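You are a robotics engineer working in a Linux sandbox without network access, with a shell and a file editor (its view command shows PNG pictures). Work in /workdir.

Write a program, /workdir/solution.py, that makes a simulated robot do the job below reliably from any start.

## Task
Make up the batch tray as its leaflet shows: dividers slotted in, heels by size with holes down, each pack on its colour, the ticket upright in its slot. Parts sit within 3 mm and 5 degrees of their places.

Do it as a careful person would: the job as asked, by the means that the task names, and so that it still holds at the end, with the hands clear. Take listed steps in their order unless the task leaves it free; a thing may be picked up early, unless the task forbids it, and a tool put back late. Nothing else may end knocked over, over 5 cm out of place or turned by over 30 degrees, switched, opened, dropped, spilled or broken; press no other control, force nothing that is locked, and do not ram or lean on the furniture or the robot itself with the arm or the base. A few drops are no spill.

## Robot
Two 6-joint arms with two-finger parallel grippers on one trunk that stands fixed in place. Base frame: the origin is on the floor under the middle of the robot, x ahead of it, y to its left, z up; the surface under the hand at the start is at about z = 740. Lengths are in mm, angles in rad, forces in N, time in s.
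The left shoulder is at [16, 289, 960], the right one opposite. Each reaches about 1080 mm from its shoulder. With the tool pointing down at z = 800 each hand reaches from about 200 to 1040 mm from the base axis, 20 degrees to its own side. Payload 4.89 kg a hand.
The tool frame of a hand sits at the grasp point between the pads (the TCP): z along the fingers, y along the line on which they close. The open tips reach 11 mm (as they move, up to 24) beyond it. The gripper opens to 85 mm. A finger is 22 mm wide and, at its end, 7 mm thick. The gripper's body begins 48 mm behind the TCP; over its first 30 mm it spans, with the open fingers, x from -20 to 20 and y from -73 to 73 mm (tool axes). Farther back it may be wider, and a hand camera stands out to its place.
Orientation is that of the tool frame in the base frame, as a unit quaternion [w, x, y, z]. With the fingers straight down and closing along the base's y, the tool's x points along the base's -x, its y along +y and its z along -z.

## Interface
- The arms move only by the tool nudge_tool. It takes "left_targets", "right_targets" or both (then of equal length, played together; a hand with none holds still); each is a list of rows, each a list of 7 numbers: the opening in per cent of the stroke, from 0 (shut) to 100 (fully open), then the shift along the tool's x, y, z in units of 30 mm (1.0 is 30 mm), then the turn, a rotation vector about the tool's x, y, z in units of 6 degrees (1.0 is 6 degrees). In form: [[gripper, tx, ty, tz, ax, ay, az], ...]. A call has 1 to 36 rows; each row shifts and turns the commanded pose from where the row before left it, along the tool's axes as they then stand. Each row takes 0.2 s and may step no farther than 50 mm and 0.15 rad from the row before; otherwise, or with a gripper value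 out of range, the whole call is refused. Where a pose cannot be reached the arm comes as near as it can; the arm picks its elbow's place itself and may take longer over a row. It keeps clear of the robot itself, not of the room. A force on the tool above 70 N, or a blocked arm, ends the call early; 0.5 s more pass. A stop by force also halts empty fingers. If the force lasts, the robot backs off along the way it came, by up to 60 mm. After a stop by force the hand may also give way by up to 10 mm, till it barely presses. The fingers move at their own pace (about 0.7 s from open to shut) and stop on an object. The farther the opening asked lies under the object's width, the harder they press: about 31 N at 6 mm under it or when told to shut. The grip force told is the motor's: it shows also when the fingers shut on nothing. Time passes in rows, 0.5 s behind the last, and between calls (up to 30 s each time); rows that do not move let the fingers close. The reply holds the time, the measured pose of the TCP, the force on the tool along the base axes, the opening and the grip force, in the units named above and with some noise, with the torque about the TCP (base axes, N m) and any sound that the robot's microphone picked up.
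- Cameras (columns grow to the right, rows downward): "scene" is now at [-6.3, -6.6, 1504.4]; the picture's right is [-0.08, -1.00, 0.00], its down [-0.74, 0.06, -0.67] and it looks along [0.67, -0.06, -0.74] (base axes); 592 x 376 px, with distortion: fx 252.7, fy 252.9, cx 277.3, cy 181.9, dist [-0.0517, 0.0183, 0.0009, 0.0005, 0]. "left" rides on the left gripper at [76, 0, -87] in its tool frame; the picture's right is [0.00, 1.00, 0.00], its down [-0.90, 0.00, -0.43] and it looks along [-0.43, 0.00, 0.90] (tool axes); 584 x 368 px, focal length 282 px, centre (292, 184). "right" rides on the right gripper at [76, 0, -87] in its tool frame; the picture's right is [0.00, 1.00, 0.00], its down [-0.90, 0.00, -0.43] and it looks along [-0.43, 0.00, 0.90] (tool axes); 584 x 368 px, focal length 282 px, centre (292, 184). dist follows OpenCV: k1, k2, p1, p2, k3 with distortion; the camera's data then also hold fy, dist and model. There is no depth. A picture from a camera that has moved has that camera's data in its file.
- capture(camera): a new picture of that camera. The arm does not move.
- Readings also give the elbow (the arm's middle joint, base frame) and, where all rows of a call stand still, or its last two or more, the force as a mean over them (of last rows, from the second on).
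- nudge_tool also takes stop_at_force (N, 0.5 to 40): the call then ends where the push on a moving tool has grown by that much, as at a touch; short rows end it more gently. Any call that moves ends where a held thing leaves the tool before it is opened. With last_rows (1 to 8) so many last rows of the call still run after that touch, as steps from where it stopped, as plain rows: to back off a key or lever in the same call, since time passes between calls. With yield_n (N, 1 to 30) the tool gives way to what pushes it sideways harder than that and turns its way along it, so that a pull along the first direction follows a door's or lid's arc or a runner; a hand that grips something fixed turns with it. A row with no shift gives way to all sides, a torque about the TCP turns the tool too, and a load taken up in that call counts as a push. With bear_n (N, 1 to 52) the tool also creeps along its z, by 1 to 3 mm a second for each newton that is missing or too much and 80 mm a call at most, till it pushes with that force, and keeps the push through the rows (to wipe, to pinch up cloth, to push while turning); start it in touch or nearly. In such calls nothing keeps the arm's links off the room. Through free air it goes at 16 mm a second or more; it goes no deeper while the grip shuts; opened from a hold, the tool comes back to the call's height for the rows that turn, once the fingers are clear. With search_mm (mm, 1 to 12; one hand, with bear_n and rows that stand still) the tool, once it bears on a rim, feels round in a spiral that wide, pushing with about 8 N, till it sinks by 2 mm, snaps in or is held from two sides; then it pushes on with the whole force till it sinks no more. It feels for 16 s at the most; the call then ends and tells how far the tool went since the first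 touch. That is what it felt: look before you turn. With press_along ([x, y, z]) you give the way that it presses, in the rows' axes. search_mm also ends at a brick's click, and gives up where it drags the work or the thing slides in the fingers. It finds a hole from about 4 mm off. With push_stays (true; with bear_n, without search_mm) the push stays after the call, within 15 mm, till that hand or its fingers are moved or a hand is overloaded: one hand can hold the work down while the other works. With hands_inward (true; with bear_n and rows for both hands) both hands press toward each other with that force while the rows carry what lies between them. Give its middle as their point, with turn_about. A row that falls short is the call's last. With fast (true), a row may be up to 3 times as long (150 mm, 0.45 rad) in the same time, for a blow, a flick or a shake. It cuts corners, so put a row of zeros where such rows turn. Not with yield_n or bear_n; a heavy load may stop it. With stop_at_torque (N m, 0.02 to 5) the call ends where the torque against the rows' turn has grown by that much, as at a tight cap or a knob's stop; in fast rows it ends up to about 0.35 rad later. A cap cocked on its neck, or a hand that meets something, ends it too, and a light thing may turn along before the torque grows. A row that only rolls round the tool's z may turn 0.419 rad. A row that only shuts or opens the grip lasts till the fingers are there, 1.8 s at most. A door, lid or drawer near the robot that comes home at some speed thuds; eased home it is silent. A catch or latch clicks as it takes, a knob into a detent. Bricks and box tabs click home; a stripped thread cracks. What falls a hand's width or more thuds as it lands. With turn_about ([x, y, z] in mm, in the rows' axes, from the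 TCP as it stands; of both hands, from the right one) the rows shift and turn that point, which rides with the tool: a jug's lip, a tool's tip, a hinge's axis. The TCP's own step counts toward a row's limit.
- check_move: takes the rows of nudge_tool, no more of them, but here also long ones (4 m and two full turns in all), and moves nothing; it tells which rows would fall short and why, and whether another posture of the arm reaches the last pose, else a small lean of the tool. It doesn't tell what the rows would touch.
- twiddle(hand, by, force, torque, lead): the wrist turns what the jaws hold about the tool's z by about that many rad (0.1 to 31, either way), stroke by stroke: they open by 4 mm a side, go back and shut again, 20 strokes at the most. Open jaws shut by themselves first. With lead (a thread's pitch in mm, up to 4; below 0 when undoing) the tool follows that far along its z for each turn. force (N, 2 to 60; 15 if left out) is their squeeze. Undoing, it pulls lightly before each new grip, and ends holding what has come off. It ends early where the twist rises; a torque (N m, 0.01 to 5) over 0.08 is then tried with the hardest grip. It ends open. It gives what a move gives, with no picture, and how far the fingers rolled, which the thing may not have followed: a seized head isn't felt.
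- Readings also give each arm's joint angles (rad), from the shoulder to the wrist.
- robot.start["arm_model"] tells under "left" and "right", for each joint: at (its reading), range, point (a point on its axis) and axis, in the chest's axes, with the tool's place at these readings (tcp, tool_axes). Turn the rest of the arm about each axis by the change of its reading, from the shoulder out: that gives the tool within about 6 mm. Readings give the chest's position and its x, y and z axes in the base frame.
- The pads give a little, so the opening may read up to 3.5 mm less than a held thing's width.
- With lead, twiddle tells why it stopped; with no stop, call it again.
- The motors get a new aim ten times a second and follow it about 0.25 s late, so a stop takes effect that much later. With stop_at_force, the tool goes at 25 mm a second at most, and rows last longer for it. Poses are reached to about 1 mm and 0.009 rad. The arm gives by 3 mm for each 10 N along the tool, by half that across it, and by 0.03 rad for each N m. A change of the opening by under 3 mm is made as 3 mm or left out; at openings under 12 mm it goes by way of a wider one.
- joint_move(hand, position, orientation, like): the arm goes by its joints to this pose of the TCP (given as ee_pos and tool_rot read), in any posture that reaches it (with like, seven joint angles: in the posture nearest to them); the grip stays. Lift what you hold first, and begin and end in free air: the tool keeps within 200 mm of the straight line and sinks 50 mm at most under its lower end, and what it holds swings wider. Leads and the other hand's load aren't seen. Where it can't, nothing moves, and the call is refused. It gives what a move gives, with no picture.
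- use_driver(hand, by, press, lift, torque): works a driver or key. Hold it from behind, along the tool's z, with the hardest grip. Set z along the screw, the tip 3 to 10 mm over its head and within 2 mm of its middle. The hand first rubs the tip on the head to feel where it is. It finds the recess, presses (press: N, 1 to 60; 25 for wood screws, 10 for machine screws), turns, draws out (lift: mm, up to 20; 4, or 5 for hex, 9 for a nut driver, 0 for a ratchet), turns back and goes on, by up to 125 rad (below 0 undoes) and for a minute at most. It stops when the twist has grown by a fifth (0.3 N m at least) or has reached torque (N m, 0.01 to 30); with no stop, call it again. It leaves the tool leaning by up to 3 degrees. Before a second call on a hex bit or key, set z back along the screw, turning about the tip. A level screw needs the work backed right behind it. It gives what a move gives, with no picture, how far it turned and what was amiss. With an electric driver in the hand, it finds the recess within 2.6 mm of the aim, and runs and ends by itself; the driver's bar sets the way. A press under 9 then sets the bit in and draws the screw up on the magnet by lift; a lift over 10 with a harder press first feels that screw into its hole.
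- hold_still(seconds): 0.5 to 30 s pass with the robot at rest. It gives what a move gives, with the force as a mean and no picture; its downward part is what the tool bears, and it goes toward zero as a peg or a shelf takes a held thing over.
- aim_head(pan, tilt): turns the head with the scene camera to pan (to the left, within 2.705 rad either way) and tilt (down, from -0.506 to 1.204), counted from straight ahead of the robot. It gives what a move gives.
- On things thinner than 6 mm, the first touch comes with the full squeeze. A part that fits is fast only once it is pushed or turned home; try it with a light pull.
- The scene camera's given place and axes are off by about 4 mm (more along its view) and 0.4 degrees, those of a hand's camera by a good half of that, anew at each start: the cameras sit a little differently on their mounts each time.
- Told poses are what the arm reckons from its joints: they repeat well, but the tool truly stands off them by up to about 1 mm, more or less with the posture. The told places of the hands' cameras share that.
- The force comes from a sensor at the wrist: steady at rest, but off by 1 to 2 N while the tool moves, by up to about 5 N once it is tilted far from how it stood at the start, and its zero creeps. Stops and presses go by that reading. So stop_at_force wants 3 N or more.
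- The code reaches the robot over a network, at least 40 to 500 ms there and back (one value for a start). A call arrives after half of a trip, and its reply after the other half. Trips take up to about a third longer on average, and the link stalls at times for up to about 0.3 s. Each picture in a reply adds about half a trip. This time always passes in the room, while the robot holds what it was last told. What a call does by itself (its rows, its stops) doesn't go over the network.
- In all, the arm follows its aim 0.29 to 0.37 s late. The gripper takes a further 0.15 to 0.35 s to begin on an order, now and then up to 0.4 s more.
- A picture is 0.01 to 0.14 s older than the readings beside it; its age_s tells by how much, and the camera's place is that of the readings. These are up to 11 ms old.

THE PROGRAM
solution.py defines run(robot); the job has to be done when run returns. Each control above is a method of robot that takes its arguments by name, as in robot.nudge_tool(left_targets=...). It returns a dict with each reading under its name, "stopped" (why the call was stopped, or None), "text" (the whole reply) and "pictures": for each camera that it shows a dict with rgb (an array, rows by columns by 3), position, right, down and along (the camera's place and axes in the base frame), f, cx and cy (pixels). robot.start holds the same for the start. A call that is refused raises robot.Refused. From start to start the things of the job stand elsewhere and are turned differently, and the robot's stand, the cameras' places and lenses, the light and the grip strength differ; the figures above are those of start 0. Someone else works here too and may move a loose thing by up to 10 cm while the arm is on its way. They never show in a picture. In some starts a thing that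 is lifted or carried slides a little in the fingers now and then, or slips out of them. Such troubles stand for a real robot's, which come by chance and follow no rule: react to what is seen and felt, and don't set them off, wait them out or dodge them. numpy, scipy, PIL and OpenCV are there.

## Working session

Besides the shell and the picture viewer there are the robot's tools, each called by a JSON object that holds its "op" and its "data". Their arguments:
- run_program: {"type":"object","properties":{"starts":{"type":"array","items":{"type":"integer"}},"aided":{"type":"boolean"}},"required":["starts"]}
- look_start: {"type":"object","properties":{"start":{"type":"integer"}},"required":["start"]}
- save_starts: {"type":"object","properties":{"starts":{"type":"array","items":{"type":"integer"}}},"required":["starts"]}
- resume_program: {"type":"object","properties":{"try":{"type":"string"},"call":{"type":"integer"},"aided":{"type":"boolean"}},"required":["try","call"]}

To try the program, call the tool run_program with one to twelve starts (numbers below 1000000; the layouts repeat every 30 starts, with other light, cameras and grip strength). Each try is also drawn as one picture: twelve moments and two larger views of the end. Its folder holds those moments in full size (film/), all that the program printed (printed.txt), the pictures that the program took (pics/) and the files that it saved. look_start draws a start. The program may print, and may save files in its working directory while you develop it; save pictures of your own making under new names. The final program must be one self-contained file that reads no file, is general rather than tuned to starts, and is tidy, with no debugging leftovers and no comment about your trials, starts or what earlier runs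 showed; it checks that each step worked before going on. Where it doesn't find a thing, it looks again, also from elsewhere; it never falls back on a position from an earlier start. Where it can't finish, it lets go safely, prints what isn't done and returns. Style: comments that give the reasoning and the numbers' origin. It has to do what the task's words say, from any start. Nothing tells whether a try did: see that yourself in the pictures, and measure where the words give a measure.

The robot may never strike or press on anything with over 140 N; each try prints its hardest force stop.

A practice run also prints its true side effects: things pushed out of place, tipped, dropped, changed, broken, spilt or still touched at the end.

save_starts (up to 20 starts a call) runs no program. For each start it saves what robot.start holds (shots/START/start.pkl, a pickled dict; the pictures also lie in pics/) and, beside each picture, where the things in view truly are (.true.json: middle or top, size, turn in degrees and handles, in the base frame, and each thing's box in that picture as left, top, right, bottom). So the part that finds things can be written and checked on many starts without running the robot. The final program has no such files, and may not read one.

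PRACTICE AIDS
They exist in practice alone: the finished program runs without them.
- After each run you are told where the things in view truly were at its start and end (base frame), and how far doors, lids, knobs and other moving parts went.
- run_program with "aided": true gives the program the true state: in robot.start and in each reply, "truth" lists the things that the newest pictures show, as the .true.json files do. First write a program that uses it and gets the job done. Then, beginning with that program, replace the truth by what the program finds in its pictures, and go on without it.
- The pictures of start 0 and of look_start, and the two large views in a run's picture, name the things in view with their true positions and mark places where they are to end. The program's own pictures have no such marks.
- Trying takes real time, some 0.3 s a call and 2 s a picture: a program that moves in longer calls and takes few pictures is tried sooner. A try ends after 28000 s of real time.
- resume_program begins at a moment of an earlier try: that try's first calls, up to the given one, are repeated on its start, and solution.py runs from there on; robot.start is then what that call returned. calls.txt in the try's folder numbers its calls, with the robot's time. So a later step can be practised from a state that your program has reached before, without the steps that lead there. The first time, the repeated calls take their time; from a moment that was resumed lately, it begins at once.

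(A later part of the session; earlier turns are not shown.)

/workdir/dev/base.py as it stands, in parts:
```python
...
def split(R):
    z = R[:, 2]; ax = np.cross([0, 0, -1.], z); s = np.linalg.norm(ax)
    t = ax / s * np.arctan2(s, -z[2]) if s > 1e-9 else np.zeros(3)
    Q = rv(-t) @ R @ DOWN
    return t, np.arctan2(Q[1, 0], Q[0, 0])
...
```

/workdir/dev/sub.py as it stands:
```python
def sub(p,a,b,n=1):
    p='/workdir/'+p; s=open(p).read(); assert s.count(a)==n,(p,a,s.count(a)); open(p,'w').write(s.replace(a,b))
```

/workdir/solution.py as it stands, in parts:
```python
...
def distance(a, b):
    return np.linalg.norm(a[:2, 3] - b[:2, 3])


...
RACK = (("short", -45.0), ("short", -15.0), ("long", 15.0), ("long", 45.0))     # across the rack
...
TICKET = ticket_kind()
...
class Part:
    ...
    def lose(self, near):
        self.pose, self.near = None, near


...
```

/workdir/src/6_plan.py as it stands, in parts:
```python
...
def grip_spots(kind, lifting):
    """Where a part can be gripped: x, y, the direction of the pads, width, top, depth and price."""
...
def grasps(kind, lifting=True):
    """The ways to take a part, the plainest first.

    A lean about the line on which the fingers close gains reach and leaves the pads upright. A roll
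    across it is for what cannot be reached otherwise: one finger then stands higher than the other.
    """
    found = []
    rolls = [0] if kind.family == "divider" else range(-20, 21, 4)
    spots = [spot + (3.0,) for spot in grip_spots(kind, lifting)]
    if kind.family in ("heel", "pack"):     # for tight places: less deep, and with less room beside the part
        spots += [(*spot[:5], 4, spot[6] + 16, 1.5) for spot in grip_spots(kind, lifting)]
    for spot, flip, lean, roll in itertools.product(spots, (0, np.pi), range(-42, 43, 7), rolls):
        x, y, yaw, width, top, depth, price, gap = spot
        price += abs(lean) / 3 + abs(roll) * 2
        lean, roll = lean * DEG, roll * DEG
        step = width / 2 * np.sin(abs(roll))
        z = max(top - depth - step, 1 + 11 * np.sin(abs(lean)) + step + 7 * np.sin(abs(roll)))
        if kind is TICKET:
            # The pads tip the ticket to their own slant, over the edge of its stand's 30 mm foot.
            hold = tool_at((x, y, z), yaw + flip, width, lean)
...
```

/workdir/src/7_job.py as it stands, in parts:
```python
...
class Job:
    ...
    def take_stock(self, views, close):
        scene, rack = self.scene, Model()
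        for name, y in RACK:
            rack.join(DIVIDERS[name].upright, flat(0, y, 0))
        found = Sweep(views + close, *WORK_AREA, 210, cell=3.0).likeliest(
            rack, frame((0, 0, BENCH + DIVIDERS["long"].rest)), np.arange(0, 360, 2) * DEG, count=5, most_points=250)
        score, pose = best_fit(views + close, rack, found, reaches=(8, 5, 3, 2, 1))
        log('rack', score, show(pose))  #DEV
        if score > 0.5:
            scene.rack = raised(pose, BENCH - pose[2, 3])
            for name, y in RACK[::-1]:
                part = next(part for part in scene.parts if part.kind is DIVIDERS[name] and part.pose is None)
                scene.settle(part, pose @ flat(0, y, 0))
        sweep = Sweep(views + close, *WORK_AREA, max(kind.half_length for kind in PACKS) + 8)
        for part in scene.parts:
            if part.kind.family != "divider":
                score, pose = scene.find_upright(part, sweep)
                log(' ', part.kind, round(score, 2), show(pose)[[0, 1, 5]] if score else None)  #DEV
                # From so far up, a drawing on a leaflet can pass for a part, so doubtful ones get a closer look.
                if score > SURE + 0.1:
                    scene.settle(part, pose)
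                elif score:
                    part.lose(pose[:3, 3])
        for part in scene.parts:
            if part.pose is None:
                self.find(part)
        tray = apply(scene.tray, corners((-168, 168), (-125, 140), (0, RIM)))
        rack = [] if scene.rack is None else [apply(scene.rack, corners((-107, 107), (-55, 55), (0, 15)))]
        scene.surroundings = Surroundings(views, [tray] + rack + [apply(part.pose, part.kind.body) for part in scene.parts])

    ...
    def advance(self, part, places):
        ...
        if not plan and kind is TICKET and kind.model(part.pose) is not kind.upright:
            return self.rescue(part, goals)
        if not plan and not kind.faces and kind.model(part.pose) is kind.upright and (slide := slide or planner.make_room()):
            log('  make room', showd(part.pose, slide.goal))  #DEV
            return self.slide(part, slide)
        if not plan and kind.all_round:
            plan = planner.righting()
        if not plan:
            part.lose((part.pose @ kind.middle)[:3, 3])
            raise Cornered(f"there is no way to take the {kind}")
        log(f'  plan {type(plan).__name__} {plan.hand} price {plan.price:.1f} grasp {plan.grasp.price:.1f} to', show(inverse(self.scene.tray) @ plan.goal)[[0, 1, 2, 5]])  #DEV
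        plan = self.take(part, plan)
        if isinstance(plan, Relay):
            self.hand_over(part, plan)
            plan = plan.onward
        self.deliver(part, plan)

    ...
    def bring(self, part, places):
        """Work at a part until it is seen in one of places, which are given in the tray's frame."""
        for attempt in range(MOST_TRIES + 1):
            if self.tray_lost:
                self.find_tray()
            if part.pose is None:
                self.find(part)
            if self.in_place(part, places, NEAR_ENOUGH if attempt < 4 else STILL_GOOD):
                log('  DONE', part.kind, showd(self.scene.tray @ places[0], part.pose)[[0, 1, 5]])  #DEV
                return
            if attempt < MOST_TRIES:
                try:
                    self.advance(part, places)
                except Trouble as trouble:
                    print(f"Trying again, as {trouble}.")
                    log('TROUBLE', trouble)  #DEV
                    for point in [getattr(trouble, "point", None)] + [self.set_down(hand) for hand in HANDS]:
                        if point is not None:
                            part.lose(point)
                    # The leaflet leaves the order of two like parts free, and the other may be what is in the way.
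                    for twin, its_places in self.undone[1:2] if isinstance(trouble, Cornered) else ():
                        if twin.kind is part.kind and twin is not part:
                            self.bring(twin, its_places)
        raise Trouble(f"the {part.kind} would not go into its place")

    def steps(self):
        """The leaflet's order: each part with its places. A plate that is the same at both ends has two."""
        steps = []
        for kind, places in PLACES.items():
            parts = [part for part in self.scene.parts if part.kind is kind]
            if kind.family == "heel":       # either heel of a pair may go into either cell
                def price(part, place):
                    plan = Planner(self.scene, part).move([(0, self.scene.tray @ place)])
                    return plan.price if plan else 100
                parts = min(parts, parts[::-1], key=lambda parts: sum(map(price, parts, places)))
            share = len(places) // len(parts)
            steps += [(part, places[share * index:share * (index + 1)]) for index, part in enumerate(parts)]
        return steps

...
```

{"op": "run_program", "data": {"starts": [3050,3051,3052,3053,3054,3055,3056,3057,3058,3059]}}

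```text
start 3050: the program ran to its end; ended at 849 s after 372 calls; force stops 0; side effects: none; picture: runs/073_start3050/film.png
truly, at the start (base frame, mm): wooden batch tray middle [585.0, 12.0, 754.0], turned -90.0 degrees; small bare heel middle [475.0, -489.0, 748.0], turned 168.0 degrees; small bare heel middle [655.0, 384.0, 748.0], turned -177.0 degrees; banded pack of grey covers middle [532.0, -333.0, 751.0], turned -63.0 degrees; medium bare heel middle [469.0, 415.0, 749.0], turned -154.0 degrees; medium bare heel middle [712.0, -409.0, 749.0], turned -74.0 degrees; banded pack of white covers middle [799.0, -291.0, 751.0], turned 176.0 degrees; large bare heel middle [820.0, -400.0, 751.0], turned -139.0 degrees; large bare heel middle [570.0, 476.0, 751.0], turned -86.0 degrees; banded pack of red covers middle [650.0, -255.0, 751.0], turned 104.0 degrees; long divider middle [579.0, 321.0, 757.0], turned -5.0 degrees; short divider middle [574.0, 261.0, 757.0], turned -5.0 degrees; long divider middle [577.0, 291.0, 757.0], turned -5.0 degrees; short divider middle [571.0, 231.0, 757.0], turned -5.0 degrees; yellow batch ticket middle [794.0, 150.0, 775.0], turned -56.0 degrees; divider rack middle [575.0, 276.0, 747.0], turned -95.0 degrees
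truly, at the end (base frame, mm): wooden batch tray middle [585.0, 12.0, 754.0], turned -90.0 degrees; small bare heel middle [475.0, -489.0, 748.0], turned 168.0 degrees; small bare heel middle [655.0, 384.0, 748.0], turned -177.0 degrees; banded pack of grey covers middle [532.0, -333.0, 751.0], turned -63.0 degrees; medium bare heel middle [469.0, 415.0, 749.0], turned -154.0 degrees; medium bare heel middle [712.0, -409.0, 749.0], turned -74.0 degrees; banded pack of white covers middle [799.0, -291.0, 751.0], turned 176.0 degrees; large bare heel middle [820.0, -400.0, 751.0], turned -139.0 degrees; large bare heel middle [570.0, 476.0, 751.0], turned -86.0 degrees; banded pack of red covers middle [650.0, -255.0, 751.0], turned 104.0 degrees; long divider middle [582.0, 306.0, 757.0], turned -7.0 degrees; short divider middle [574.0, 259.0, 757.0], turned -5.0 degrees; long divider middle [582.0, 289.0, 757.0], turned -5.0 degrees; short divider middle [572.0, 230.0, 757.0], turned -5.0 degrees; yellow batch ticket middle [794.0, 150.0, 775.0], turned -56.0 degrees; address label middle [653.0, 535.0, 815.0], turned -90.0 degrees
Trying again, as the part has left the fingers.
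Trying again, as there is no way to take the long divider.
Trying again, as the fingers did not get hold of the long divider.
Trying again, as the fingers did not get hold of the long divider.
Trying again, as the fingers did not get hold of the long divider.
Trying again, as the fingers did not get hold of the long divider.
Trying again, as the fingers did not get hold of the long divider.
Trying again, as the fingers did not get hold of the long divider.
Trying again, as the fingers did not get hold of the long divider.
Trying again, as the fingers did not get hold of the long divider.
Trying again, as the fingers did not get hold of the long divider.
Trying again, as the fingers did not get hold of the long divider.
Trying again, as the fingers did not get hold of the long divider.
Trying again, as the fingers did not get hold of the long divider.
Trying again, as the fingers did not get hold of the long divider.
Trying again, as the fingers did not get hold of the long divider.
Trying again, as the fingers did not get hold of the long divider.
Trying again, as the fingers did not get hold of the long divider.
Trying again, as the fingers did not get hold of the long divider.
Trying again, as the fingers did not get hold of the long divider.
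Trying again, as the fingers did not get hold of the long divider.
Trying again, as the fingers did not get hold of the long divider.
Trying again, as the fingers did not get hold of the long divider.
Trying again, as the fingers did not get hold of the long divider.
Trying again, as the fingers did not get hold of the long divider.
Trying again, as the fingers did not get hold of the long divider.
Stopped, as the long divider would not go into its place. Not done: long divider, long divider, short divider, short divider, large heel, large heel, medium heel, medium heel, small heel, small heel, red pack, white pack, grey pack, ticket.

start 3051: the program ran to its end; ended at 605 s after 282 calls; force stops 0; side effects: none; picture: runs/073_start3051/film.png
truly, at the start (base frame, mm): wooden batch tray middle [777.0, 115.0, 754.0], turned -90.0 degrees; small bare heel middle [670.0, -368.0, 748.0], turned -94.0 degrees; small bare heel middle [884.0, 485.0, 748.0], turned -121.0 degrees; banded pack of grey covers middle [697.0, -191.0, 751.0], turned -99.0 degrees; medium bare heel middle [666.0, 516.0, 749.0], turned 136.0 degrees; medium bare heel middle [811.0, -333.0, 749.0], turned -165.0 degrees; banded pack of white covers middle [964.0, -221.0, 751.0], turned 27.0 degrees; large bare heel middle [990.0, -328.0, 751.0], turned 40.0 degrees; large bare heel middle [776.0, 462.0, 751.0], turned 41.0 degrees; banded pack of red covers middle [821.0, -191.0, 751.0], turned -99.0 degrees; long divider middle [805.0, 400.0, 757.0], turned 0.0 degrees; short divider middle [805.0, 340.0, 757.0], turned 0.0 degrees; long divider middle [805.0, 370.0, 757.0], turned 0.0 degrees; short divider middle [805.0, 310.0, 757.0], turned 0.0 degrees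; yellow batch ticket middle [951.0, 156.0, 775.0], turned -87.0 degrees; divider rack middle [805.0, 355.0, 747.0], turned -90.0 degrees
truly, at the end (base frame, mm): wooden batch tray middle [778.0, 115.0, 754.0], turned -89.0 degrees; small bare heel middle [692.0, 151.0, 754.0], turned -89.0 degrees; small bare heel middle [692.0, 233.0, 754.0], turned -89.0 degrees; banded pack of grey covers middle [693.0, 33.0, 757.0], turned -90.0 degrees; medium bare heel middle [769.0, 234.0, 756.0], turned -90.0 degrees; medium bare heel middle [770.0, 153.0, 756.0], turned -88.0 degrees; banded pack of white covers middle [771.0, 33.0, 757.0], turned -89.0 degrees; large bare heel middle [847.0, 235.0, 757.0], turned -89.0 degrees; large bare heel middle [847.0, 153.0, 757.0], turned -88.0 degrees; banded pack of red covers middle [849.0, 34.0, 757.0], turned -89.0 degrees; long divider middle [809.0, 115.0, 757.0], turned -89.0 degrees; short divider middle [770.0, 192.0, 757.0], turned 1.0 degrees; long divider middle [731.0, 114.0, 757.0], turned -89.0 degrees; short divider middle [771.0, 110.0, 757.0], turned 1.0 degrees; yellow batch ticket middle [903.0, 34.0, 779.0], turned -89.0 degrees; star nut middle [663.0, -600.0, 749.0], turned -90.0 degrees
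The tray is made up, and every part was seen in its place.

start 3052: the program ran to its end; ended at 639 s after 277 calls; force stops 0; side effects: none; picture: runs/073_start3052/film.png
truly, at the start (base frame, mm): wooden batch tray middle [792.0, 47.0, 754.0], turned -88.0 degrees; small bare heel middle [699.0, -421.0, 748.0], turned 103.0 degrees; small bare heel middle [1066.0, 359.0, 748.0], turned 143.0 degrees; banded pack of grey covers middle [687.0, -223.0, 751.0], turned -66.0 degrees; medium bare heel middle [669.0, 476.0, 749.0], turned -168.0 degrees; medium bare heel middle [768.0, -403.0, 749.0], turned 93.0 degrees; banded pack of white covers middle [953.0, -184.0, 751.0], turned -12.0 degrees; large bare heel middle [978.0, -306.0, 751.0], turned -128.0 degrees; large bare heel middle [875.0, 434.0, 751.0], turned 52.0 degrees; banded pack of red covers middle [810.0, -226.0, 751.0], turned -101.0 degrees; long divider middle [799.0, 345.0, 757.0], turned 1.0 degrees; short divider middle [800.0, 285.0, 757.0], turned 1.0 degrees; long divider middle [799.0, 315.0, 757.0], turned 1.0 degrees; short divider middle [801.0, 255.0, 757.0], turned 1.0 degrees; yellow batch ticket middle [995.0, 68.0, 775.0], turned -100.0 degrees; divider rack middle [800.0, 300.0, 747.0], turned -89.0 degrees
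truly, at the end (base frame, mm): wooden batch tray middle [792.0, 48.0, 754.0], turned -88.0 degrees; small bare heel middle [706.0, 82.0, 754.0], turned -88.0 degrees; small bare heel middle [703.0, 165.0, 754.0], turned -88.0 degrees; banded pack of grey covers middle [709.0, -38.0, 757.0], turned -88.0 degrees; medium bare heel middle [779.0, 167.0, 756.0], turned -87.0 degrees; medium bare heel middle [784.0, 85.0, 756.0], turned -88.0 degrees; banded pack of white covers middle [788.0, -34.0, 757.0], turned -88.0 degrees; large bare heel middle [861.0, 88.0, 757.0], turned -88.0 degrees; large bare heel middle [858.0, 169.0, 757.0], turned -88.0 degrees; banded pack of red covers middle [866.0, -31.0, 757.0], turned -88.0 degrees; long divider middle [824.0, 49.0, 757.0], turned -88.0 degrees; short divider middle [782.0, 126.0, 757.0], turned 2.0 degrees; long divider middle [745.0, 46.0, 757.0], turned -88.0 degrees; short divider middle [785.0, 44.0, 757.0], turned 2.0 degrees; yellow batch ticket middle [920.0, -29.0, 779.0], turned -88.0 degrees; star nut middle [663.0, -650.0, 749.0], turned -90.0 degrees
The tray is made up, and every part was seen in its place.

start 3053: the program ran to its end; ended at 630 s after 279 calls; force stops 0; side effects: none; picture: runs/073_start3053/film.png
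truly, at the start (base frame, mm): wooden batch tray middle [608.0, 38.0, 754.0], turned -92.0 degrees; small bare heel middle [518.0, -322.0, 748.0], turned 54.0 degrees; small bare heel middle [741.0, 425.0, 748.0], turned -78.0 degrees; banded pack of grey covers middle [523.0, -210.0, 751.0], turned -19.0 degrees; medium bare heel middle [569.0, 517.0, 749.0], turned -93.0 degrees; medium bare heel middle [692.0, -413.0, 749.0], turned 155.0 degrees; banded pack of white covers middle [762.0, -220.0, 751.0], turned 179.0 degrees; large bare heel middle [806.0, -362.0, 751.0], turned -180.0 degrees; large bare heel middle [645.0, 425.0, 751.0], turned -75.0 degrees; banded pack of red covers middle [643.0, -259.0, 751.0], turned -84.0 degrees; long divider middle [646.0, 353.0, 757.0], turned 5.0 degrees; short divider middle [651.0, 293.0, 757.0], turned 5.0 degrees; long divider middle [648.0, 323.0, 757.0], turned 5.0 degrees; short divider middle [654.0, 263.0, 757.0], turned 5.0 degrees; yellow batch ticket middle [819.0, 78.0, 775.0], turned -94.0 degrees; divider rack middle [650.0, 308.0, 747.0], turned -85.0 degrees
truly, at the end (base frame, mm): wooden batch tray middle [608.0, 40.0, 754.0], turned -92.0 degrees; small bare heel middle [525.0, 79.0, 754.0], turned -92.0 degrees; small bare heel middle [527.0, 162.0, 754.0], turned -92.0 degrees; banded pack of grey covers middle [519.0, -40.0, 757.0], turned -92.0 degrees; medium bare heel middle [605.0, 158.0, 756.0], turned -93.0 degrees; medium bare heel middle [602.0, 77.0, 756.0], turned -93.0 degrees; banded pack of white covers middle [598.0, -42.0, 757.0], turned -92.0 degrees; large bare heel middle [680.0, 74.0, 757.0], turned -94.0 degrees; large bare heel middle [683.0, 157.0, 757.0], turned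 -92.0 degrees; banded pack of red covers middle [676.0, -44.0, 757.0], turned -92.0 degrees; long divider middle [640.0, 38.0, 757.0], turned -92.0 degrees; short divider middle [604.0, 118.0, 757.0], turned -2.0 degrees; long divider middle [562.0, 42.0, 757.0], turned -92.0 degrees; short divider middle [601.0, 36.0, 757.0], turned -2.0 degrees; yellow batch ticket middle [730.0, -47.0, 779.0], turned -92.0 degrees; star nut middle [513.0, -650.0, 749.0], turned -90.0 degrees
The tray is made up, and every part was seen in its place.

start 3054: the program ran to its end; ended at 674 s after 278 calls; force stops 0; side effects: none; picture: runs/073_start3054/film.png
truly, at the start (base frame, mm): wooden batch tray middle [760.0, 48.0, 754.0], turned 100.0 degrees; small bare heel middle [725.0, -421.0, 748.0], turned 123.0 degrees; small bare heel middle [843.0, 404.0, 748.0], turned -24.0 degrees; banded pack of grey covers middle [684.0, -273.0, 751.0], turned 122.0 degrees; medium bare heel middle [740.0, 560.0, 749.0], turned 59.0 degrees; medium bare heel middle [808.0, -427.0, 749.0], turned 157.0 degrees; banded pack of white covers middle [939.0, -273.0, 751.0], turned -130.0 degrees; large bare heel middle [940.0, -399.0, 751.0], turned -59.0 degrees; large bare heel middle [766.0, 462.0, 751.0], turned 7.0 degrees; banded pack of red covers middle [801.0, -243.0, 751.0], turned -74.0 degrees; long divider middle [805.0, 350.0, 757.0], turned 0.0 degrees; short divider middle [805.0, 290.0, 757.0], turned 0.0 degrees; long divider middle [805.0, 320.0, 757.0], turned 0.0 degrees; short divider middle [805.0, 260.0, 757.0], turned 0.0 degrees; yellow batch ticket middle [989.0, 202.0, 775.0], turned -90.0 degrees; feed plate middle [760.0, -510.0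, 761.0], turned 0.0 degrees
truly, at the end (base frame, mm): wooden batch tray middle [760.0, 48.0, 754.0], turned 100.0 degrees; small bare heel middle [864.0, -54.0, 754.0], turned 100.0 degrees; small bare heel middle [851.0, 25.0, 754.0], turned 100.0 degrees; banded pack of grey covers middle [831.0, 144.0, 757.0], turned 100.0 degrees; medium bare heel middle [774.0, 13.0, 756.0], turned 101.0 degrees; medium bare heel middle [788.0, -69.0, 756.0], turned 98.0 degrees; banded pack of white covers middle [753.0, 130.0, 757.0], turned 99.0 degrees; large bare heel middle [710.0, -81.0, 757.0], turned 102.0 degrees; large bare heel middle [697.0, -2.0, 757.0], turned 102.0 degrees; banded pack of red covers middle [676.0, 116.0, 757.0], turned 100.0 degrees; long divider middle [729.0, 42.0, 757.0], turned 100.0 degrees; short divider middle [780.0, -28.0, 757.0], turned -170.0 degrees; long divider middle [805.0, 56.0, 757.0], turned 100.0 degrees; short divider middle [766.0, 53.0, 757.0], turned -170.0 degrees; yellow batch ticket middle [622.0, 106.0, 779.0], turned 100.0 degrees; star nut middle [663.0, -650.0, 749.0], turned -90.0 degrees
The tray is made up, and every part was seen in its place.

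start 3055: the program ran to its end; ended at 761 s after 318 calls; force stops 0; side effects: none; picture: runs/073_start3055/film.png
truly, at the start (base frame, mm): wooden batch tray middle [737.0, -94.0, 754.0], turned -85.0 degrees; small bare heel middle [612.0, -527.0, 748.0], turned 122.0 degrees; small bare heel middle [984.0, 236.0, 748.0], turned -15.0 degrees; banded pack of grey covers middle [634.0, -359.0, 751.0], turned -103.0 degrees; medium bare heel middle [633.0, 286.0, 749.0], turned 100.0 degrees; medium bare heel middle [735.0, -529.0, 749.0], turned -49.0 degrees; banded pack of white covers middle [899.0, -384.0, 751.0], turned -169.0 degrees; large bare heel middle [836.0, -552.0, 751.0], turned 43.0 degrees; large bare heel middle [756.0, 315.0, 751.0], turned -80.0 degrees; banded pack of red covers middle [752.0, -401.0, 751.0], turned -109.0 degrees; long divider middle [775.0, 204.0, 757.0], turned 1.0 degrees; short divider middle [776.0, 144.0, 757.0], turned 1.0 degrees; long divider middle [775.0, 174.0, 757.0], turned 1.0 degrees; short divider middle [776.0, 114.0, 757.0], turned 1.0 degrees; yellow batch ticket middle [921.0, -83.0, 775.0], turned -96.0 degrees; divider rack middle [776.0, 159.0, 747.0], turned -89.0 degrees
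truly, at the end (base frame, mm): wooden batch tray middle [735.0, -92.0, 754.0], turned -85.0 degrees; small bare heel middle [647.0, -62.0, 754.0], turned -85.0 degrees; small bare heel middle [640.0, 18.0, 754.0], turned -85.0 degrees; banded pack of grey covers middle [657.0, -182.0, 757.0], turned -85.0 degrees; medium bare heel middle [718.0, 26.0, 756.0], turned -85.0 degrees; medium bare heel middle [725.0, -55.0, 756.0], turned -85.0 degrees; banded pack of white covers middle [733.0, -176.0, 757.0], turned -86.0 degrees; large bare heel middle [803.0, -49.0, 757.0], turned -85.0 degrees; large bare heel middle [796.0, 32.0, 757.0], turned -88.0 degrees; banded pack of red covers middle [813.0, -167.0, 757.0], turned -86.0 degrees; long divider middle [766.0, -90.0, 757.0], turned -85.0 degrees; short divider middle [721.0, -15.0, 757.0], turned 5.0 degrees; long divider middle [689.0, -96.0, 757.0], turned -85.0 degrees; short divider middle [728.0, -97.0, 757.0], turned 5.0 degrees; yellow batch ticket middle [867.0, -163.0, 779.0], turned -85.0 degrees
Trying again, as the fingers did not get hold of the medium heel.
The ticket did not go in.
Trying again, as the ticket could not be put down.
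The tray is made up, and every part was seen in its place.

start 3056: the program ran to its end; ended at 633 s after 294 calls; force stops 0; side effects: none; picture: runs/073_start3056/film.png
truly, at the start (base frame, mm): wooden batch tray middle [689.0, 106.0, 754.0], turned 91.0 degrees; small bare heel middle [559.0, -377.0, 748.0], turned -145.0 degrees; small bare heel middle [865.0, 482.0, 748.0], turned 157.0 degrees; banded pack of grey covers middle [582.0, -247.0, 751.0], turned -109.0 degrees; medium bare heel middle [570.0, 346.0, 749.0], turned 41.0 degrees; medium bare heel middle [741.0, -337.0, 749.0], turned 174.0 degrees; banded pack of white covers middle [897.0, -176.0, 751.0], turned -106.0 degrees; large bare heel middle [828.0, -331.0, 751.0], turned -112.0 degrees; large bare heel middle [694.0, 517.0, 751.0], turned 92.0 degrees; banded pack of red covers middle [726.0, -167.0, 751.0], turned -88.0 degrees; long divider middle [780.0, 415.0, 757.0], turned 6.0 degrees; short divider middle [786.0, 356.0, 757.0], turned 6.0 degrees; long divider middle [783.0, 385.0, 757.0], turned 6.0 degrees; short divider middle [789.0, 326.0, 757.0], turned 6.0 degrees; yellow batch ticket middle [894.0, 218.0, 775.0], turned -81.0 degrees; divider rack middle [785.0, 371.0, 747.0], turned -84.0 degrees
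truly, at the end (base frame, mm): wooden batch tray middle [690.0, 109.0, 754.0], turned 91.0 degrees; small bare heel middle [778.0, -7.0, 754.0], turned 91.0 degrees; small bare heel middle [777.0, 74.0, 754.0], turned 91.0 degrees; banded pack of grey covers middle [774.0, 194.0, 757.0], turned 92.0 degrees; medium bare heel middle [698.0, 73.0, 756.0], turned 94.0 degrees; medium bare heel middle [700.0, -10.0, 756.0], turned 90.0 degrees; banded pack of white covers middle [695.0, 190.0, 757.0], turned 92.0 degrees; large bare heel middle [620.0, 71.0, 757.0], turned 91.0 degrees; large bare heel middle [622.0, -11.0, 757.0], turned 92.0 degrees; banded pack of red covers middle [618.0, 190.0, 757.0], turned 90.0 degrees; long divider middle [658.0, 109.0, 757.0], turned 91.0 degrees; short divider middle [699.0, 31.0, 757.0], turned -179.0 degrees; long divider middle [736.0, 110.0, 757.0], turned 91.0 degrees; short divider middle [697.0, 113.0, 757.0], turned -179.0 degrees; yellow batch ticket middle [564.0, 188.0, 779.0], turned 92.0 degrees; star nut middle [563.0, -600.0, 749.0], turned -90.0 degrees
The long divider did not go in.
The tray is made up, and every part was seen in its place.

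start 3057: the program ran to its end; ended at 645 s after 279 calls; force stops 0; side effects: none; picture: runs/073_start3057/film.png
truly, at the start (base frame, mm): wooden batch tray middle [655.0, -13.0, 754.0], turned -92.0 degrees; small bare heel middle [521.0, -457.0, 748.0], turned 5.0 degrees; small bare heel middle [862.0, 389.0, 748.0], turned -31.0 degrees; banded pack of grey covers middle [498.0, -303.0, 751.0], turned -31.0 degrees; medium bare heel middle [628.0, 470.0, 749.0], turned -85.0 degrees; medium bare heel middle [659.0, -472.0, 749.0], turned 170.0 degrees; banded pack of white covers middle [788.0, -269.0, 751.0], turned 142.0 degrees; large bare heel middle [905.0, -344.0, 751.0], turned -91.0 degrees; large bare heel middle [654.0, 383.0, 751.0], turned 19.0 degrees; banded pack of red covers middle [657.0, -332.0, 751.0], turned -75.0 degrees; long divider middle [654.0, 310.0, 757.0], turned -2.0 degrees; short divider middle [652.0, 250.0, 757.0], turned -2.0 degrees; long divider middle [653.0, 280.0, 757.0], turned -2.0 degrees; short divider middle [651.0, 220.0, 757.0], turned -2.0 degrees; yellow batch ticket middle [860.0, -16.0, 775.0], turned -100.0 degrees; feed plate middle [610.0, -560.0, 761.0], turned 0.0 degrees
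truly, at the end (base frame, mm): wooden batch tray middle [654.0, -11.0, 754.0], turned -92.0 degrees; small bare heel middle [571.0, 29.0, 754.0], turned -92.0 degrees; small bare heel middle [573.0, 112.0, 754.0], turned -93.0 degrees; banded pack of grey covers middle [566.0, -90.0, 757.0], turned -92.0 degrees; medium bare heel middle [651.0, 108.0, 756.0], turned -93.0 degrees; medium bare heel middle [649.0, 27.0, 756.0], turned -92.0 degrees; banded pack of white covers middle [644.0, -92.0, 757.0], turned -92.0 degrees; large bare heel middle [727.0, 24.0, 757.0], turned -89.0 degrees; large bare heel middle [728.0, 105.0, 757.0], turned -92.0 degrees; banded pack of red covers middle [723.0, -94.0, 757.0], turned -91.0 degrees; long divider middle [686.0, -12.0, 757.0], turned -92.0 degrees; short divider middle [650.0, 67.0, 757.0], turned -2.0 degrees; long divider middle [609.0, -10.0, 757.0], turned -92.0 degrees; short divider middle [647.0, -15.0, 757.0], turned -2.0 degrees; yellow batch ticket middle [776.0, -97.0, 779.0], turned -92.0 degrees; address label middle [703.0, 535.0, 815.0], turned -90.0 degrees
The tray is made up, and every part was seen in its place.

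start 3058: the program ran to its end; ended at 739 s after 315 calls; force stops 0; side effects: none; picture: runs/073_start3058/film.png
truly, at the start (base frame, mm): wooden batch tray middle [726.0, -103.0, 754.0], turned -92.0 degrees; small bare heel middle [612.0, -478.0, 748.0], turned -90.0 degrees; small bare heel middle [972.0, 285.0, 748.0], turned 9.0 degrees; banded pack of grey covers middle [617.0, -359.0, 751.0], turned -92.0 degrees; medium bare heel middle [702.0, 260.0, 749.0], turned -8.0 degrees; medium bare heel middle [725.0, -548.0, 749.0], turned -17.0 degrees; banded pack of white covers middle [1014.0, -340.0, 751.0], turned 135.0 degrees; large bare heel middle [834.0, -521.0, 751.0], turned -89.0 degrees; large bare heel middle [694.0, 342.0, 751.0], turned -20.0 degrees; banded pack of red covers middle [805.0, -385.0, 751.0], turned -40.0 degrees; long divider middle [796.0, 192.0, 757.0], turned 3.0 degrees; short divider middle [799.0, 133.0, 757.0], turned 3.0 degrees; long divider middle [798.0, 162.0, 757.0], turned 3.0 degrees; short divider middle [801.0, 103.0, 757.0], turned 3.0 degrees; yellow batch ticket middle [920.0, 37.0, 775.0], turned -106.0 degrees; feed plate middle [710.0, -660.0, 761.0], turned 0.0 degrees
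truly, at the end (base frame, mm): wooden batch tray middle [726.0, -103.0, 754.0], turned -92.0 degrees; small bare heel middle [642.0, -62.0, 754.0], turned -92.0 degrees; small bare heel middle [646.0, 19.0, 754.0], turned -93.0 degrees; banded pack of grey covers middle [638.0, -182.0, 757.0], turned -93.0 degrees; medium bare heel middle [724.0, 15.0, 756.0], turned -92.0 degrees; medium bare heel middle [720.0, -66.0, 756.0], turned -93.0 degrees; banded pack of white covers middle [716.0, -185.0, 757.0], turned -92.0 degrees; large bare heel middle [797.0, -68.0, 757.0], turned -92.0 degrees; large bare heel middle [802.0, 12.0, 757.0], turned -91.0 degrees; banded pack of red covers middle [792.0, -188.0, 757.0], turned -92.0 degrees; long divider middle [758.0, -105.0, 757.0], turned -92.0 degrees; short divider middle [722.0, -25.0, 757.0], turned -2.0 degrees; long divider middle [680.0, -101.0, 757.0], turned -92.0 degrees; short divider middle [719.0, -107.0, 757.0], turned -2.0 degrees; yellow batch ticket middle [847.0, -190.0, 779.0], turned -92.0 degrees
The ticket did not go in.
The tray is made up, and every part was seen in its place.

start 3059: the program ran to its end; ended at 629 s after 305 calls; force stops 0; side effects: none; picture: runs/073_start3059/film.png
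truly, at the start (base frame, mm): wooden batch tray middle [657.0, 52.0, 754.0], turned -92.0 degrees; small bare heel middle [549.0, -416.0, 748.0], turned -179.0 degrees; small bare heel middle [787.0, 417.0, 748.0], turned -170.0 degrees; banded pack of grey covers middle [545.0, -256.0, 751.0], turned 141.0 degrees; medium bare heel middle [594.0, 477.0, 749.0], turned 25.0 degrees; medium bare heel middle [855.0, -386.0, 749.0], turned 146.0 degrees; banded pack of white covers middle [864.0, -244.0, 751.0], turned -84.0 degrees; large bare heel middle [760.0, -278.0, 751.0], turned -78.0 degrees; large bare heel middle [703.0, 462.0, 751.0], turned 88.0 degrees; banded pack of red covers middle [661.0, -259.0, 751.0], turned -81.0 degrees; long divider middle [639.0, 358.0, 757.0], turned 1.0 degrees; short divider middle [640.0, 298.0, 757.0], turned 1.0 degrees; long divider middle [639.0, 328.0, 757.0], turned 1.0 degrees; short divider middle [640.0, 268.0, 757.0], turned 1.0 degrees; yellow batch ticket middle [860.0, 89.0, 775.0], turned -106.0 degrees; divider rack middle [640.0, 313.0, 747.0], turned -89.0 degrees
truly, at the end (base frame, mm): wooden batch tray middle [656.0, 54.0, 754.0], turned -92.0 degrees; small bare heel middle [572.0, 93.0, 754.0], turned -92.0 degrees; small bare heel middle [575.0, 175.0, 754.0], turned -92.0 degrees; banded pack of grey covers middle [567.0, -25.0, 757.0], turned -91.0 degrees; medium bare heel middle [653.0, 173.0, 756.0], turned -92.0 degrees; medium bare heel middle [651.0, 91.0, 756.0], turned -92.0 degrees; banded pack of white covers middle [646.0, -28.0, 757.0], turned -91.0 degrees; large bare heel middle [727.0, 89.0, 757.0], turned -93.0 degrees; large bare heel middle [731.0, 172.0, 757.0], turned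 -92.0 degrees; banded pack of red covers middle [724.0, -30.0, 757.0], turned -92.0 degrees; long divider middle [688.0, 53.0, 757.0], turned -92.0 degrees; short divider middle [652.0, 132.0, 757.0], turned -2.0 degrees; long divider middle [610.0, 55.0, 757.0], turned -92.0 degrees; short divider middle [649.0, 50.0, 757.0], turned -2.0 degrees; yellow batch ticket middle [779.0, -32.0, 779.0], turned -92.0 degrees; star nut middle [513.0, -650.0, 749.0], turned -90.0 degrees
Trying again, as the part has left the fingers.
The tray is made up, and every part was seen in its place.
```

```bash
cd /workdir && ls runs/073_start3050/pics | grep png | sed -n 15,32p | tr '\n' ' '; sed -n 24,48p runs/073_start3050/calls.txt | tr '\n' ';'; python3 - <<'EOF'
import cv2,glob,numpy as np
fs=sorted(glob.glob('runs/073_start3050/pics/*.png'),key=lambda f:int(f.split('/')[-1].split('_')[0]))
sel=[fs[16],fs[18],fs[19],fs[-4]]; print(sel)
ims=[cv2.imread(f) for f in sel]
cv2.imwrite('/tmp/g.png',np.vstack([np.hstack(ims[:2]),np.hstack(ims[2:])]))
EOF
```

```text
031_left.png 035_right.png 038_right.png 040_right.png 044_left.png 047_left.png 049_left.png 052_left.png 061_left.png 063_left.png 066_left.png 068_left.png 077_left.png 079_left.png 081_left.png 084_left.png 092_left.png 095_left.png 24 50.3 s nudge_tool;25 50.5 s capture;26 77.2 s nudge_tool;27 80.6 s nudge_tool;28 80.8 s capture;29 84.4 s nudge_tool;30 84.6 s capture;31 88.2 s nudge_tool;32 88.4 s capture;33 92.3 s nudge_tool;34 96.1 s nudge_tool;35 96.3 s capture;36 99.9 s nudge_tool;37 100.2 s capture;38 103.7 s nudge_tool;39 104.0 s capture;40 109.1 s nudge_tool;41 109.3 s capture;42 111.7 s nudge_tool;43 115.9 s nudge_tool;44 117.8 s nudge_tool;45 119.4 s nudge_tool;46 121.1 s nudge_tool;47 123.9 s nudge_tool;48 124.2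 s capture;['runs/073_start3050/pics/038_right.png', 'runs/073_start3050/pics/044_left.png', 'runs/073_start3050/pics/047_left.png', 'runs/073_start3050/pics/405_left.png']
```

View /tmp/g.png

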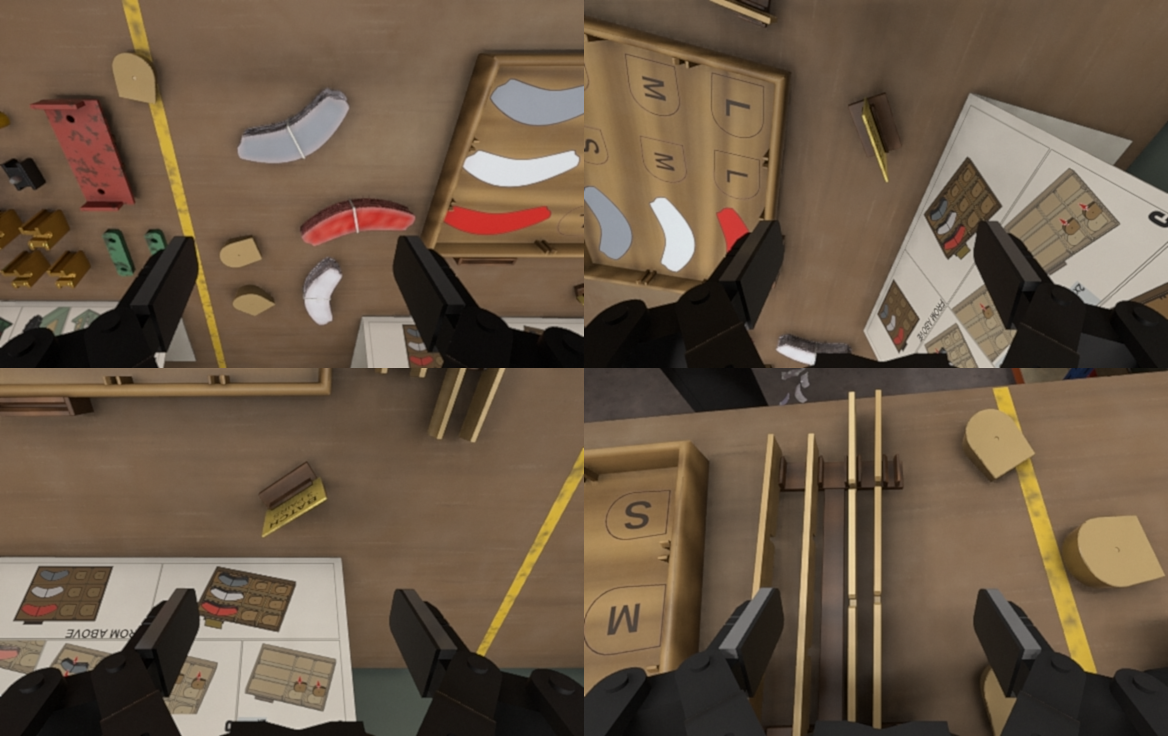

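```bash
cd /workdir && python3 - <<'EOF'
exec(open('dev/sub.py').read())
sub('src/6_plan.py','''    if kind.family in ("heel", "pack"):     # for tight places: less deep, and with less room beside the part
        spots += [(*spot[:5], 4, spot[6] + 16, 1.5) for spot in grip_spots(kind, lifting)]
''','''    if kind is not TICKET:      # for tight places: only with the fingers' thin ends, and with less room beside the part
        spots += [(*spot[:5], 5 if kind.faces else 4, spot[6] + 16, 1.5) for spot in grip_spots(kind, lifting)]
''')
sub('src/7_job.py','''            part.lose((part.pose @ kind.middle)[:3, 3])
            raise Cornered''','''            raise Cornered''')
sub('src/7_job.py','''                    # The leaflet leaves the order of two like parts free, and the other may be what is in the way.
                    for twin, its_places in self.undone[1:2] if isinstance(trouble, Cornered) else ():
                        if twin.kind is part.kind and twin is not part:
                            self.bring(twin, its_places)
''','''                    if isinstance(trouble, Cornered):
                        self.bring_twin(part)
                        part.lose((part.pose @ part.kind.middle)[:3, 3])
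''')
sub('src/7_job.py','''    def steps(self):
''','''    def bring_twin(self, part):
        """The leaflet leaves the order of two like parts free, and the other may be what is in this one's way."""
        for twin, places in self.undone[1:2]:
            if twin.kind is part.kind and twin is not part:
                self.bring(twin, places)

    def steps(self):
''')
sub('src/7_job.py','''            parts = [part for part in self.scene.parts if part.kind is kind]
            if kind.family == "heel":''','''            # The nearer divider goes first, so that the other is not carried over it.
            parts = sorted((part for part in self.scene.parts if part.kind is kind),
                           key=lambda part: distance(part.pose, self.scene.tray))
            if kind.family == "heel":''')
sub('src/7_job.py','for name, y in RACK[::-1]:','for name, y in RACK:')
EOF
cat > dev/drop2.py <<'EOF'

DROP={'divider':1}
ONLY=('divider',)
ROWS_AT=(0,1,1,2,2,3)
EOF
./build.sh && cat dev/drop.py dev/drop2.py >> solution.py
```

```text
2403 solution.py
```

{"op": "run_program", "data": {"starts": [3050,3042,3051,3053], "aided": true}}

```text
start 3050: the program ran to its end; ended at 721 s after 244 calls; force stops 0; side effects: none; picture: runs/074_start3050/film.png
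truly, at the start (base frame, mm): wooden batch tray middle [585.0, 12.0, 754.0], turned -90.0 degrees; small bare heel middle [475.0, -489.0, 748.0], turned 168.0 degrees; small bare heel middle [655.0, 384.0, 748.0], turned -177.0 degrees; banded pack of grey covers middle [532.0, -333.0, 751.0], turned -63.0 degrees; medium bare heel middle [469.0, 415.0, 749.0], turned -154.0 degrees; medium bare heel middle [712.0, -409.0, 749.0], turned -74.0 degrees; banded pack of white covers middle [799.0, -291.0, 751.0], turned 176.0 degrees; large bare heel middle [820.0, -400.0, 751.0], turned -139.0 degrees; large bare heel middle [570.0, 476.0, 751.0], turned -86.0 degrees; banded pack of red covers middle [650.0, -255.0, 751.0], turned 104.0 degrees; long divider middle [579.0, 321.0, 757.0], turned -5.0 degrees; short divider middle [574.0, 261.0, 757.0], turned -5.0 degrees; long divider middle [577.0, 291.0, 757.0], turned -5.0 degrees; short divider middle [571.0, 231.0, 757.0], turned -5.0 degrees; yellow batch ticket middle [794.0, 150.0, 775.0], turned -56.0 degrees; divider rack middle [575.0, 276.0, 747.0], turned -95.0 degrees
truly, at the end (base frame, mm): wooden batch tray middle [584.0, 14.0, 754.0], turned -89.0 degrees; small bare heel middle [475.0, -489.0, 748.0], turned 168.0 degrees; small bare heel middle [655.0, 384.0, 748.0], turned -177.0 degrees; banded pack of grey covers middle [531.0, -333.0, 751.0], turned -63.0 degrees; medium bare heel middle [469.0, 415.0, 749.0], turned -154.0 degrees; medium bare heel middle [712.0, -409.0, 749.0], turned -74.0 degrees; banded pack of white covers middle [799.0, -291.0, 751.0], turned 176.0 degrees; large bare heel middle [820.0, -400.0, 751.0], turned -139.0 degrees; large bare heel middle [570.0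, 476.0, 751.0], turned -86.0 degrees; banded pack of red covers middle [650.0, -255.0, 751.0], turned 104.0 degrees; long divider middle [538.0, 13.0, 757.0], turned -89.0 degrees; short divider middle [577.0, 10.0, 757.0], turned -179.0 degrees; long divider middle [616.0, 14.0, 757.0], turned -89.0 degrees; short divider middle [576.0, 91.0, 757.0], turned 1.0 degrees; yellow batch ticket middle [794.0, 150.0, 775.0], turned -56.0 degrees; address label middle [653.0, 535.0, 815.0], turned -90.0 degrees
Trying again, as the part has left the fingers.
The long divider did not go in.
Trying again, as the part has left the fingers.
The long divider did not go in.
Trying again, as the part has left the fingers.
Trying again, as the part has left the fingers.
Trying again, as the part has left the fingers.
The tray is made up, and every part was seen in its place.

start 3042: the program ran to its end; ended at 378 s after 150 calls; force stops 0; side effects: none; picture: runs/074_start3042/film.png
truly, at the start (base frame, mm): wooden batch tray middle [692.0, 11.0, 754.0], turned -89.0 degrees; small bare heel middle [551.0, -490.0, 748.0], turned -26.0 degrees; small bare heel middle [867.0, 407.0, 748.0], turned -167.0 degrees; banded pack of grey covers middle [577.0, -370.0, 751.0], turned -94.0 degrees; medium bare heel middle [579.0, 417.0, 749.0], turned -51.0 degrees; medium bare heel middle [671.0, -474.0, 749.0], turned -143.0 degrees; banded pack of white covers middle [752.0, -200.0, 751.0], turned -179.0 degrees; large bare heel middle [802.0, -429.0, 751.0], turned 24.0 degrees; large bare heel middle [672.0, 420.0, 751.0], turned -49.0 degrees; banded pack of red covers middle [682.0, -322.0, 751.0], turned -70.0 degrees; long divider middle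 [697.0, 313.0, 757.0], turned 2.0 degrees; short divider middle [699.0, 253.0, 757.0], turned 2.0 degrees; long divider middle [698.0, 283.0, 757.0], turned 2.0 degrees; short divider middle [700.0, 223.0, 757.0], turned 2.0 degrees; yellow batch ticket middle [864.0, 165.0, 775.0], turned -86.0 degrees; divider rack middle [698.0, 268.0, 747.0], turned -88.0 degrees
truly, at the end (base frame, mm): wooden batch tray middle [690.0, 12.0, 754.0], turned -89.0 degrees; small bare heel middle [551.0, -490.0, 748.0], turned -26.0 degrees; small bare heel middle [867.0, 407.0, 748.0], turned -167.0 degrees; banded pack of grey covers middle [577.0, -370.0, 751.0], turned -94.0 degrees; medium bare heel middle [579.0, 417.0, 749.0], turned -51.0 degrees; medium bare heel middle [671.0, -474.0, 749.0], turned -143.0 degrees; banded pack of white covers middle [752.0, -200.0, 751.0], turned -179.0 degrees; large bare heel middle [802.0, -429.0, 751.0], turned 24.0 degrees; large bare heel middle [672.0, 420.0, 751.0], turned -49.0 degrees; banded pack of red covers middle [682.0, -322.0, 751.0], turned -70.0 degrees; long divider middle [644.0, 11.0, 757.0], turned -89.0 degrees; short divider middle [683.0, 8.0, 757.0], turned 1.0 degrees; long divider middle [722.0, 12.0, 757.0], turned -89.0 degrees; short divider middle [682.0, 89.0, 757.0], turned 1.0 degrees; yellow batch ticket middle [864.0, 165.0, 775.0], turned -86.0 degrees; feed plate middle [660.0, -560.0, 761.0], turned 0.0 degrees
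Trying again, as the part has left the fingers.
Trying again, as the part has left the fingers.
Trying again, as the part has left the fingers.
Trying again, as the part has left the fingers.
The tray is made up, and every part was seen in its place.

start 3051: the program ran to its end; ended at 907 s after 356 calls; force stops 0; side effects: none; picture: runs/074_start3051/film.png
truly, at the start (base frame, mm): wooden batch tray middle [777.0, 115.0, 754.0], turned -90.0 degrees; small bare heel middle [670.0, -368.0, 748.0], turned -94.0 degrees; small bare heel middle [884.0, 485.0, 748.0], turned -121.0 degrees; banded pack of grey covers middle [697.0, -191.0, 751.0], turned -99.0 degrees; medium bare heel middle [666.0, 516.0, 749.0], turned 136.0 degrees; medium bare heel middle [811.0, -333.0, 749.0], turned -165.0 degrees; banded pack of white covers middle [964.0, -221.0, 751.0], turned 27.0 degrees; large bare heel middle [990.0, -328.0, 751.0], turned 40.0 degrees; large bare heel middle [776.0, 462.0, 751.0], turned 41.0 degrees; banded pack of red covers middle [821.0, -191.0, 751.0], turned -99.0 degrees; long divider middle [805.0, 400.0, 757.0], turned 0.0 degrees; short divider middle [805.0, 340.0, 757.0], turned 0.0 degrees; long divider middle [805.0, 370.0, 757.0], turned 0.0 degrees; short divider middle [805.0, 310.0, 757.0], turned 0.0 degrees; yellow batch ticket middle [951.0, 156.0, 775.0], turned -87.0 degrees; divider rack middle [805.0, 355.0, 747.0], turned -90.0 degrees
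truly, at the end (base frame, mm): wooden batch tray middle [777.0, 114.0, 754.0], turned -90.0 degrees; small bare heel middle [670.0, -368.0, 748.0], turned -94.0 degrees; small bare heel middle [884.0, 485.0, 748.0], turned -121.0 degrees; banded pack of grey covers middle [697.0, -191.0, 751.0], turned -99.0 degrees; medium bare heel middle [666.0, 516.0, 749.0], turned 136.0 degrees; medium bare heel middle [811.0, -333.0, 749.0], turned -165.0 degrees; banded pack of white covers middle [964.0, -221.0, 751.0], turned 27.0 degrees; large bare heel middle [990.0, -328.0, 751.0], turned 40.0 degrees; large bare heel middle [776.0, 462.0, 751.0], turned 41.0 degrees; banded pack of red covers middle [821.0, -191.0, 751.0], turned -99.0 degrees; long divider middle [731.0, 114.0, 757.0], turned -90.0 degrees; short divider middle [796.0, 286.0, 751.0], turned 0.0 degrees; long divider middle [809.0, 115.0, 757.0], turned -90.0 degrees; short divider middle [770.0, 193.0, 757.0], turned -180.0 degrees; yellow batch ticket middle [951.0, 156.0, 775.0], turned -87.0 degrees; star nut middle [663.0, -600.0, 749.0], turned -90.0 degrees
Trying again, as the part has left the fingers.
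Trying again, as the part has left the fingers.
Trying again, as the part has left the fingers.
Trying again, as the part has left the fingers.
Trying again, as there is no way to take the short divider.
Trying again, as there is no way to take the short divider.
Trying again, as there is no way to take the short divider.
Trying again, as there is no way to take the short divider.
Trying again, as there is no way to take the short divider.
Trying again, as there is no way to take the short divider.
Trying again, as there is no way to take the short divider.
Trying again, as there is no way to take the short divider.
Trying again, as there is no way to take the short divider.
Trying again, as there is no way to take the short divider.
Trying again, as there is no way to take the short divider.
Trying again, as there is no way to take the short divider.
Trying again, as there is no way to take the short divider.
Trying again, as there is no way to take the short divider.
Trying again, as there is no way to take the short divider.
Trying again, as there is no way to take the short divider.
Trying again, as there is no way to take the short divider.
Trying again, as there is no way to take the short divider.
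Trying again, as there is no way to take the short divider.
Trying again, as there is no way to take the short divider.
Trying again, as there is no way to take the short divider.
Trying again, as there is no way to take the short divider.
Trying again, as there is no way to take the short divider.
Stopped, as the short divider would not go into its place. Not done: short divider.

start 3053: the program ran to its end; ended at 489 s after 170 calls; force stops 0; side effects: none; picture: runs/074_start3053/film.png
truly, at the start (base frame, mm): wooden batch tray middle [608.0, 38.0, 754.0], turned -92.0 degrees; small bare heel middle [518.0, -322.0, 748.0], turned 54.0 degrees; small bare heel middle [741.0, 425.0, 748.0], turned -78.0 degrees; banded pack of grey covers middle [523.0, -210.0, 751.0], turned -19.0 degrees; medium bare heel middle [569.0, 517.0, 749.0], turned -93.0 degrees; medium bare heel middle [692.0, -413.0, 749.0], turned 155.0 degrees; banded pack of white covers middle [762.0, -220.0, 751.0], turned 179.0 degrees; large bare heel middle [806.0, -362.0, 751.0], turned -180.0 degrees; large bare heel middle [645.0, 425.0, 751.0], turned -75.0 degrees; banded pack of red covers middle [643.0, -259.0, 751.0], turned -84.0 degrees; long divider middle [646.0, 353.0, 757.0], turned 5.0 degrees; short divider middle [651.0, 293.0, 757.0], turned 5.0 degrees; long divider middle [648.0, 323.0, 757.0], turned 5.0 degrees; short divider middle [654.0, 263.0, 757.0], turned 5.0 degrees; yellow batch ticket middle [819.0, 78.0, 775.0], turned -94.0 degrees; divider rack middle [650.0, 308.0, 747.0], turned -85.0 degrees
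truly, at the end (base frame, mm): wooden batch tray middle [608.0, 36.0, 754.0], turned -92.0 degrees; small bare heel middle [518.0, -322.0, 748.0], turned 54.0 degrees; small bare heel middle [741.0, 425.0, 748.0], turned -78.0 degrees; banded pack of grey covers middle [523.0, -210.0, 751.0], turned -19.0 degrees; medium bare heel middle [569.0, 517.0, 749.0], turned -93.0 degrees; medium bare heel middle [692.0, -413.0, 749.0], turned 155.0 degrees; banded pack of white covers middle [762.0, -220.0, 751.0], turned 179.0 degrees; large bare heel middle [806.0, -362.0, 751.0], turned -180.0 degrees; large bare heel middle [645.0, 425.0, 751.0], turned -75.0 degrees; banded pack of red covers middle [643.0, -259.0, 751.0], turned -84.0 degrees; long divider middle [562.0, 38.0, 757.0], turned -92.0 degrees; short divider middle [602.0, 33.0, 757.0], turned -2.0 degrees; long divider middle [640.0, 35.0, 757.0], turned -92.0 degrees; short divider middle [605.0, 114.0, 757.0], turned 178.0 degrees; yellow batch ticket middle [819.0, 78.0, 775.0], turned -94.0 degrees; star nut middle [513.0, -650.0, 749.0], turned -90.0 degrees
Trying again, as the part has left the fingers.
Trying again, as the part has left the fingers.
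Trying again, as the part has left the fingers.
Trying again, as the part has left the fingers.
The tray is made up, and every part was seen in its place.
```

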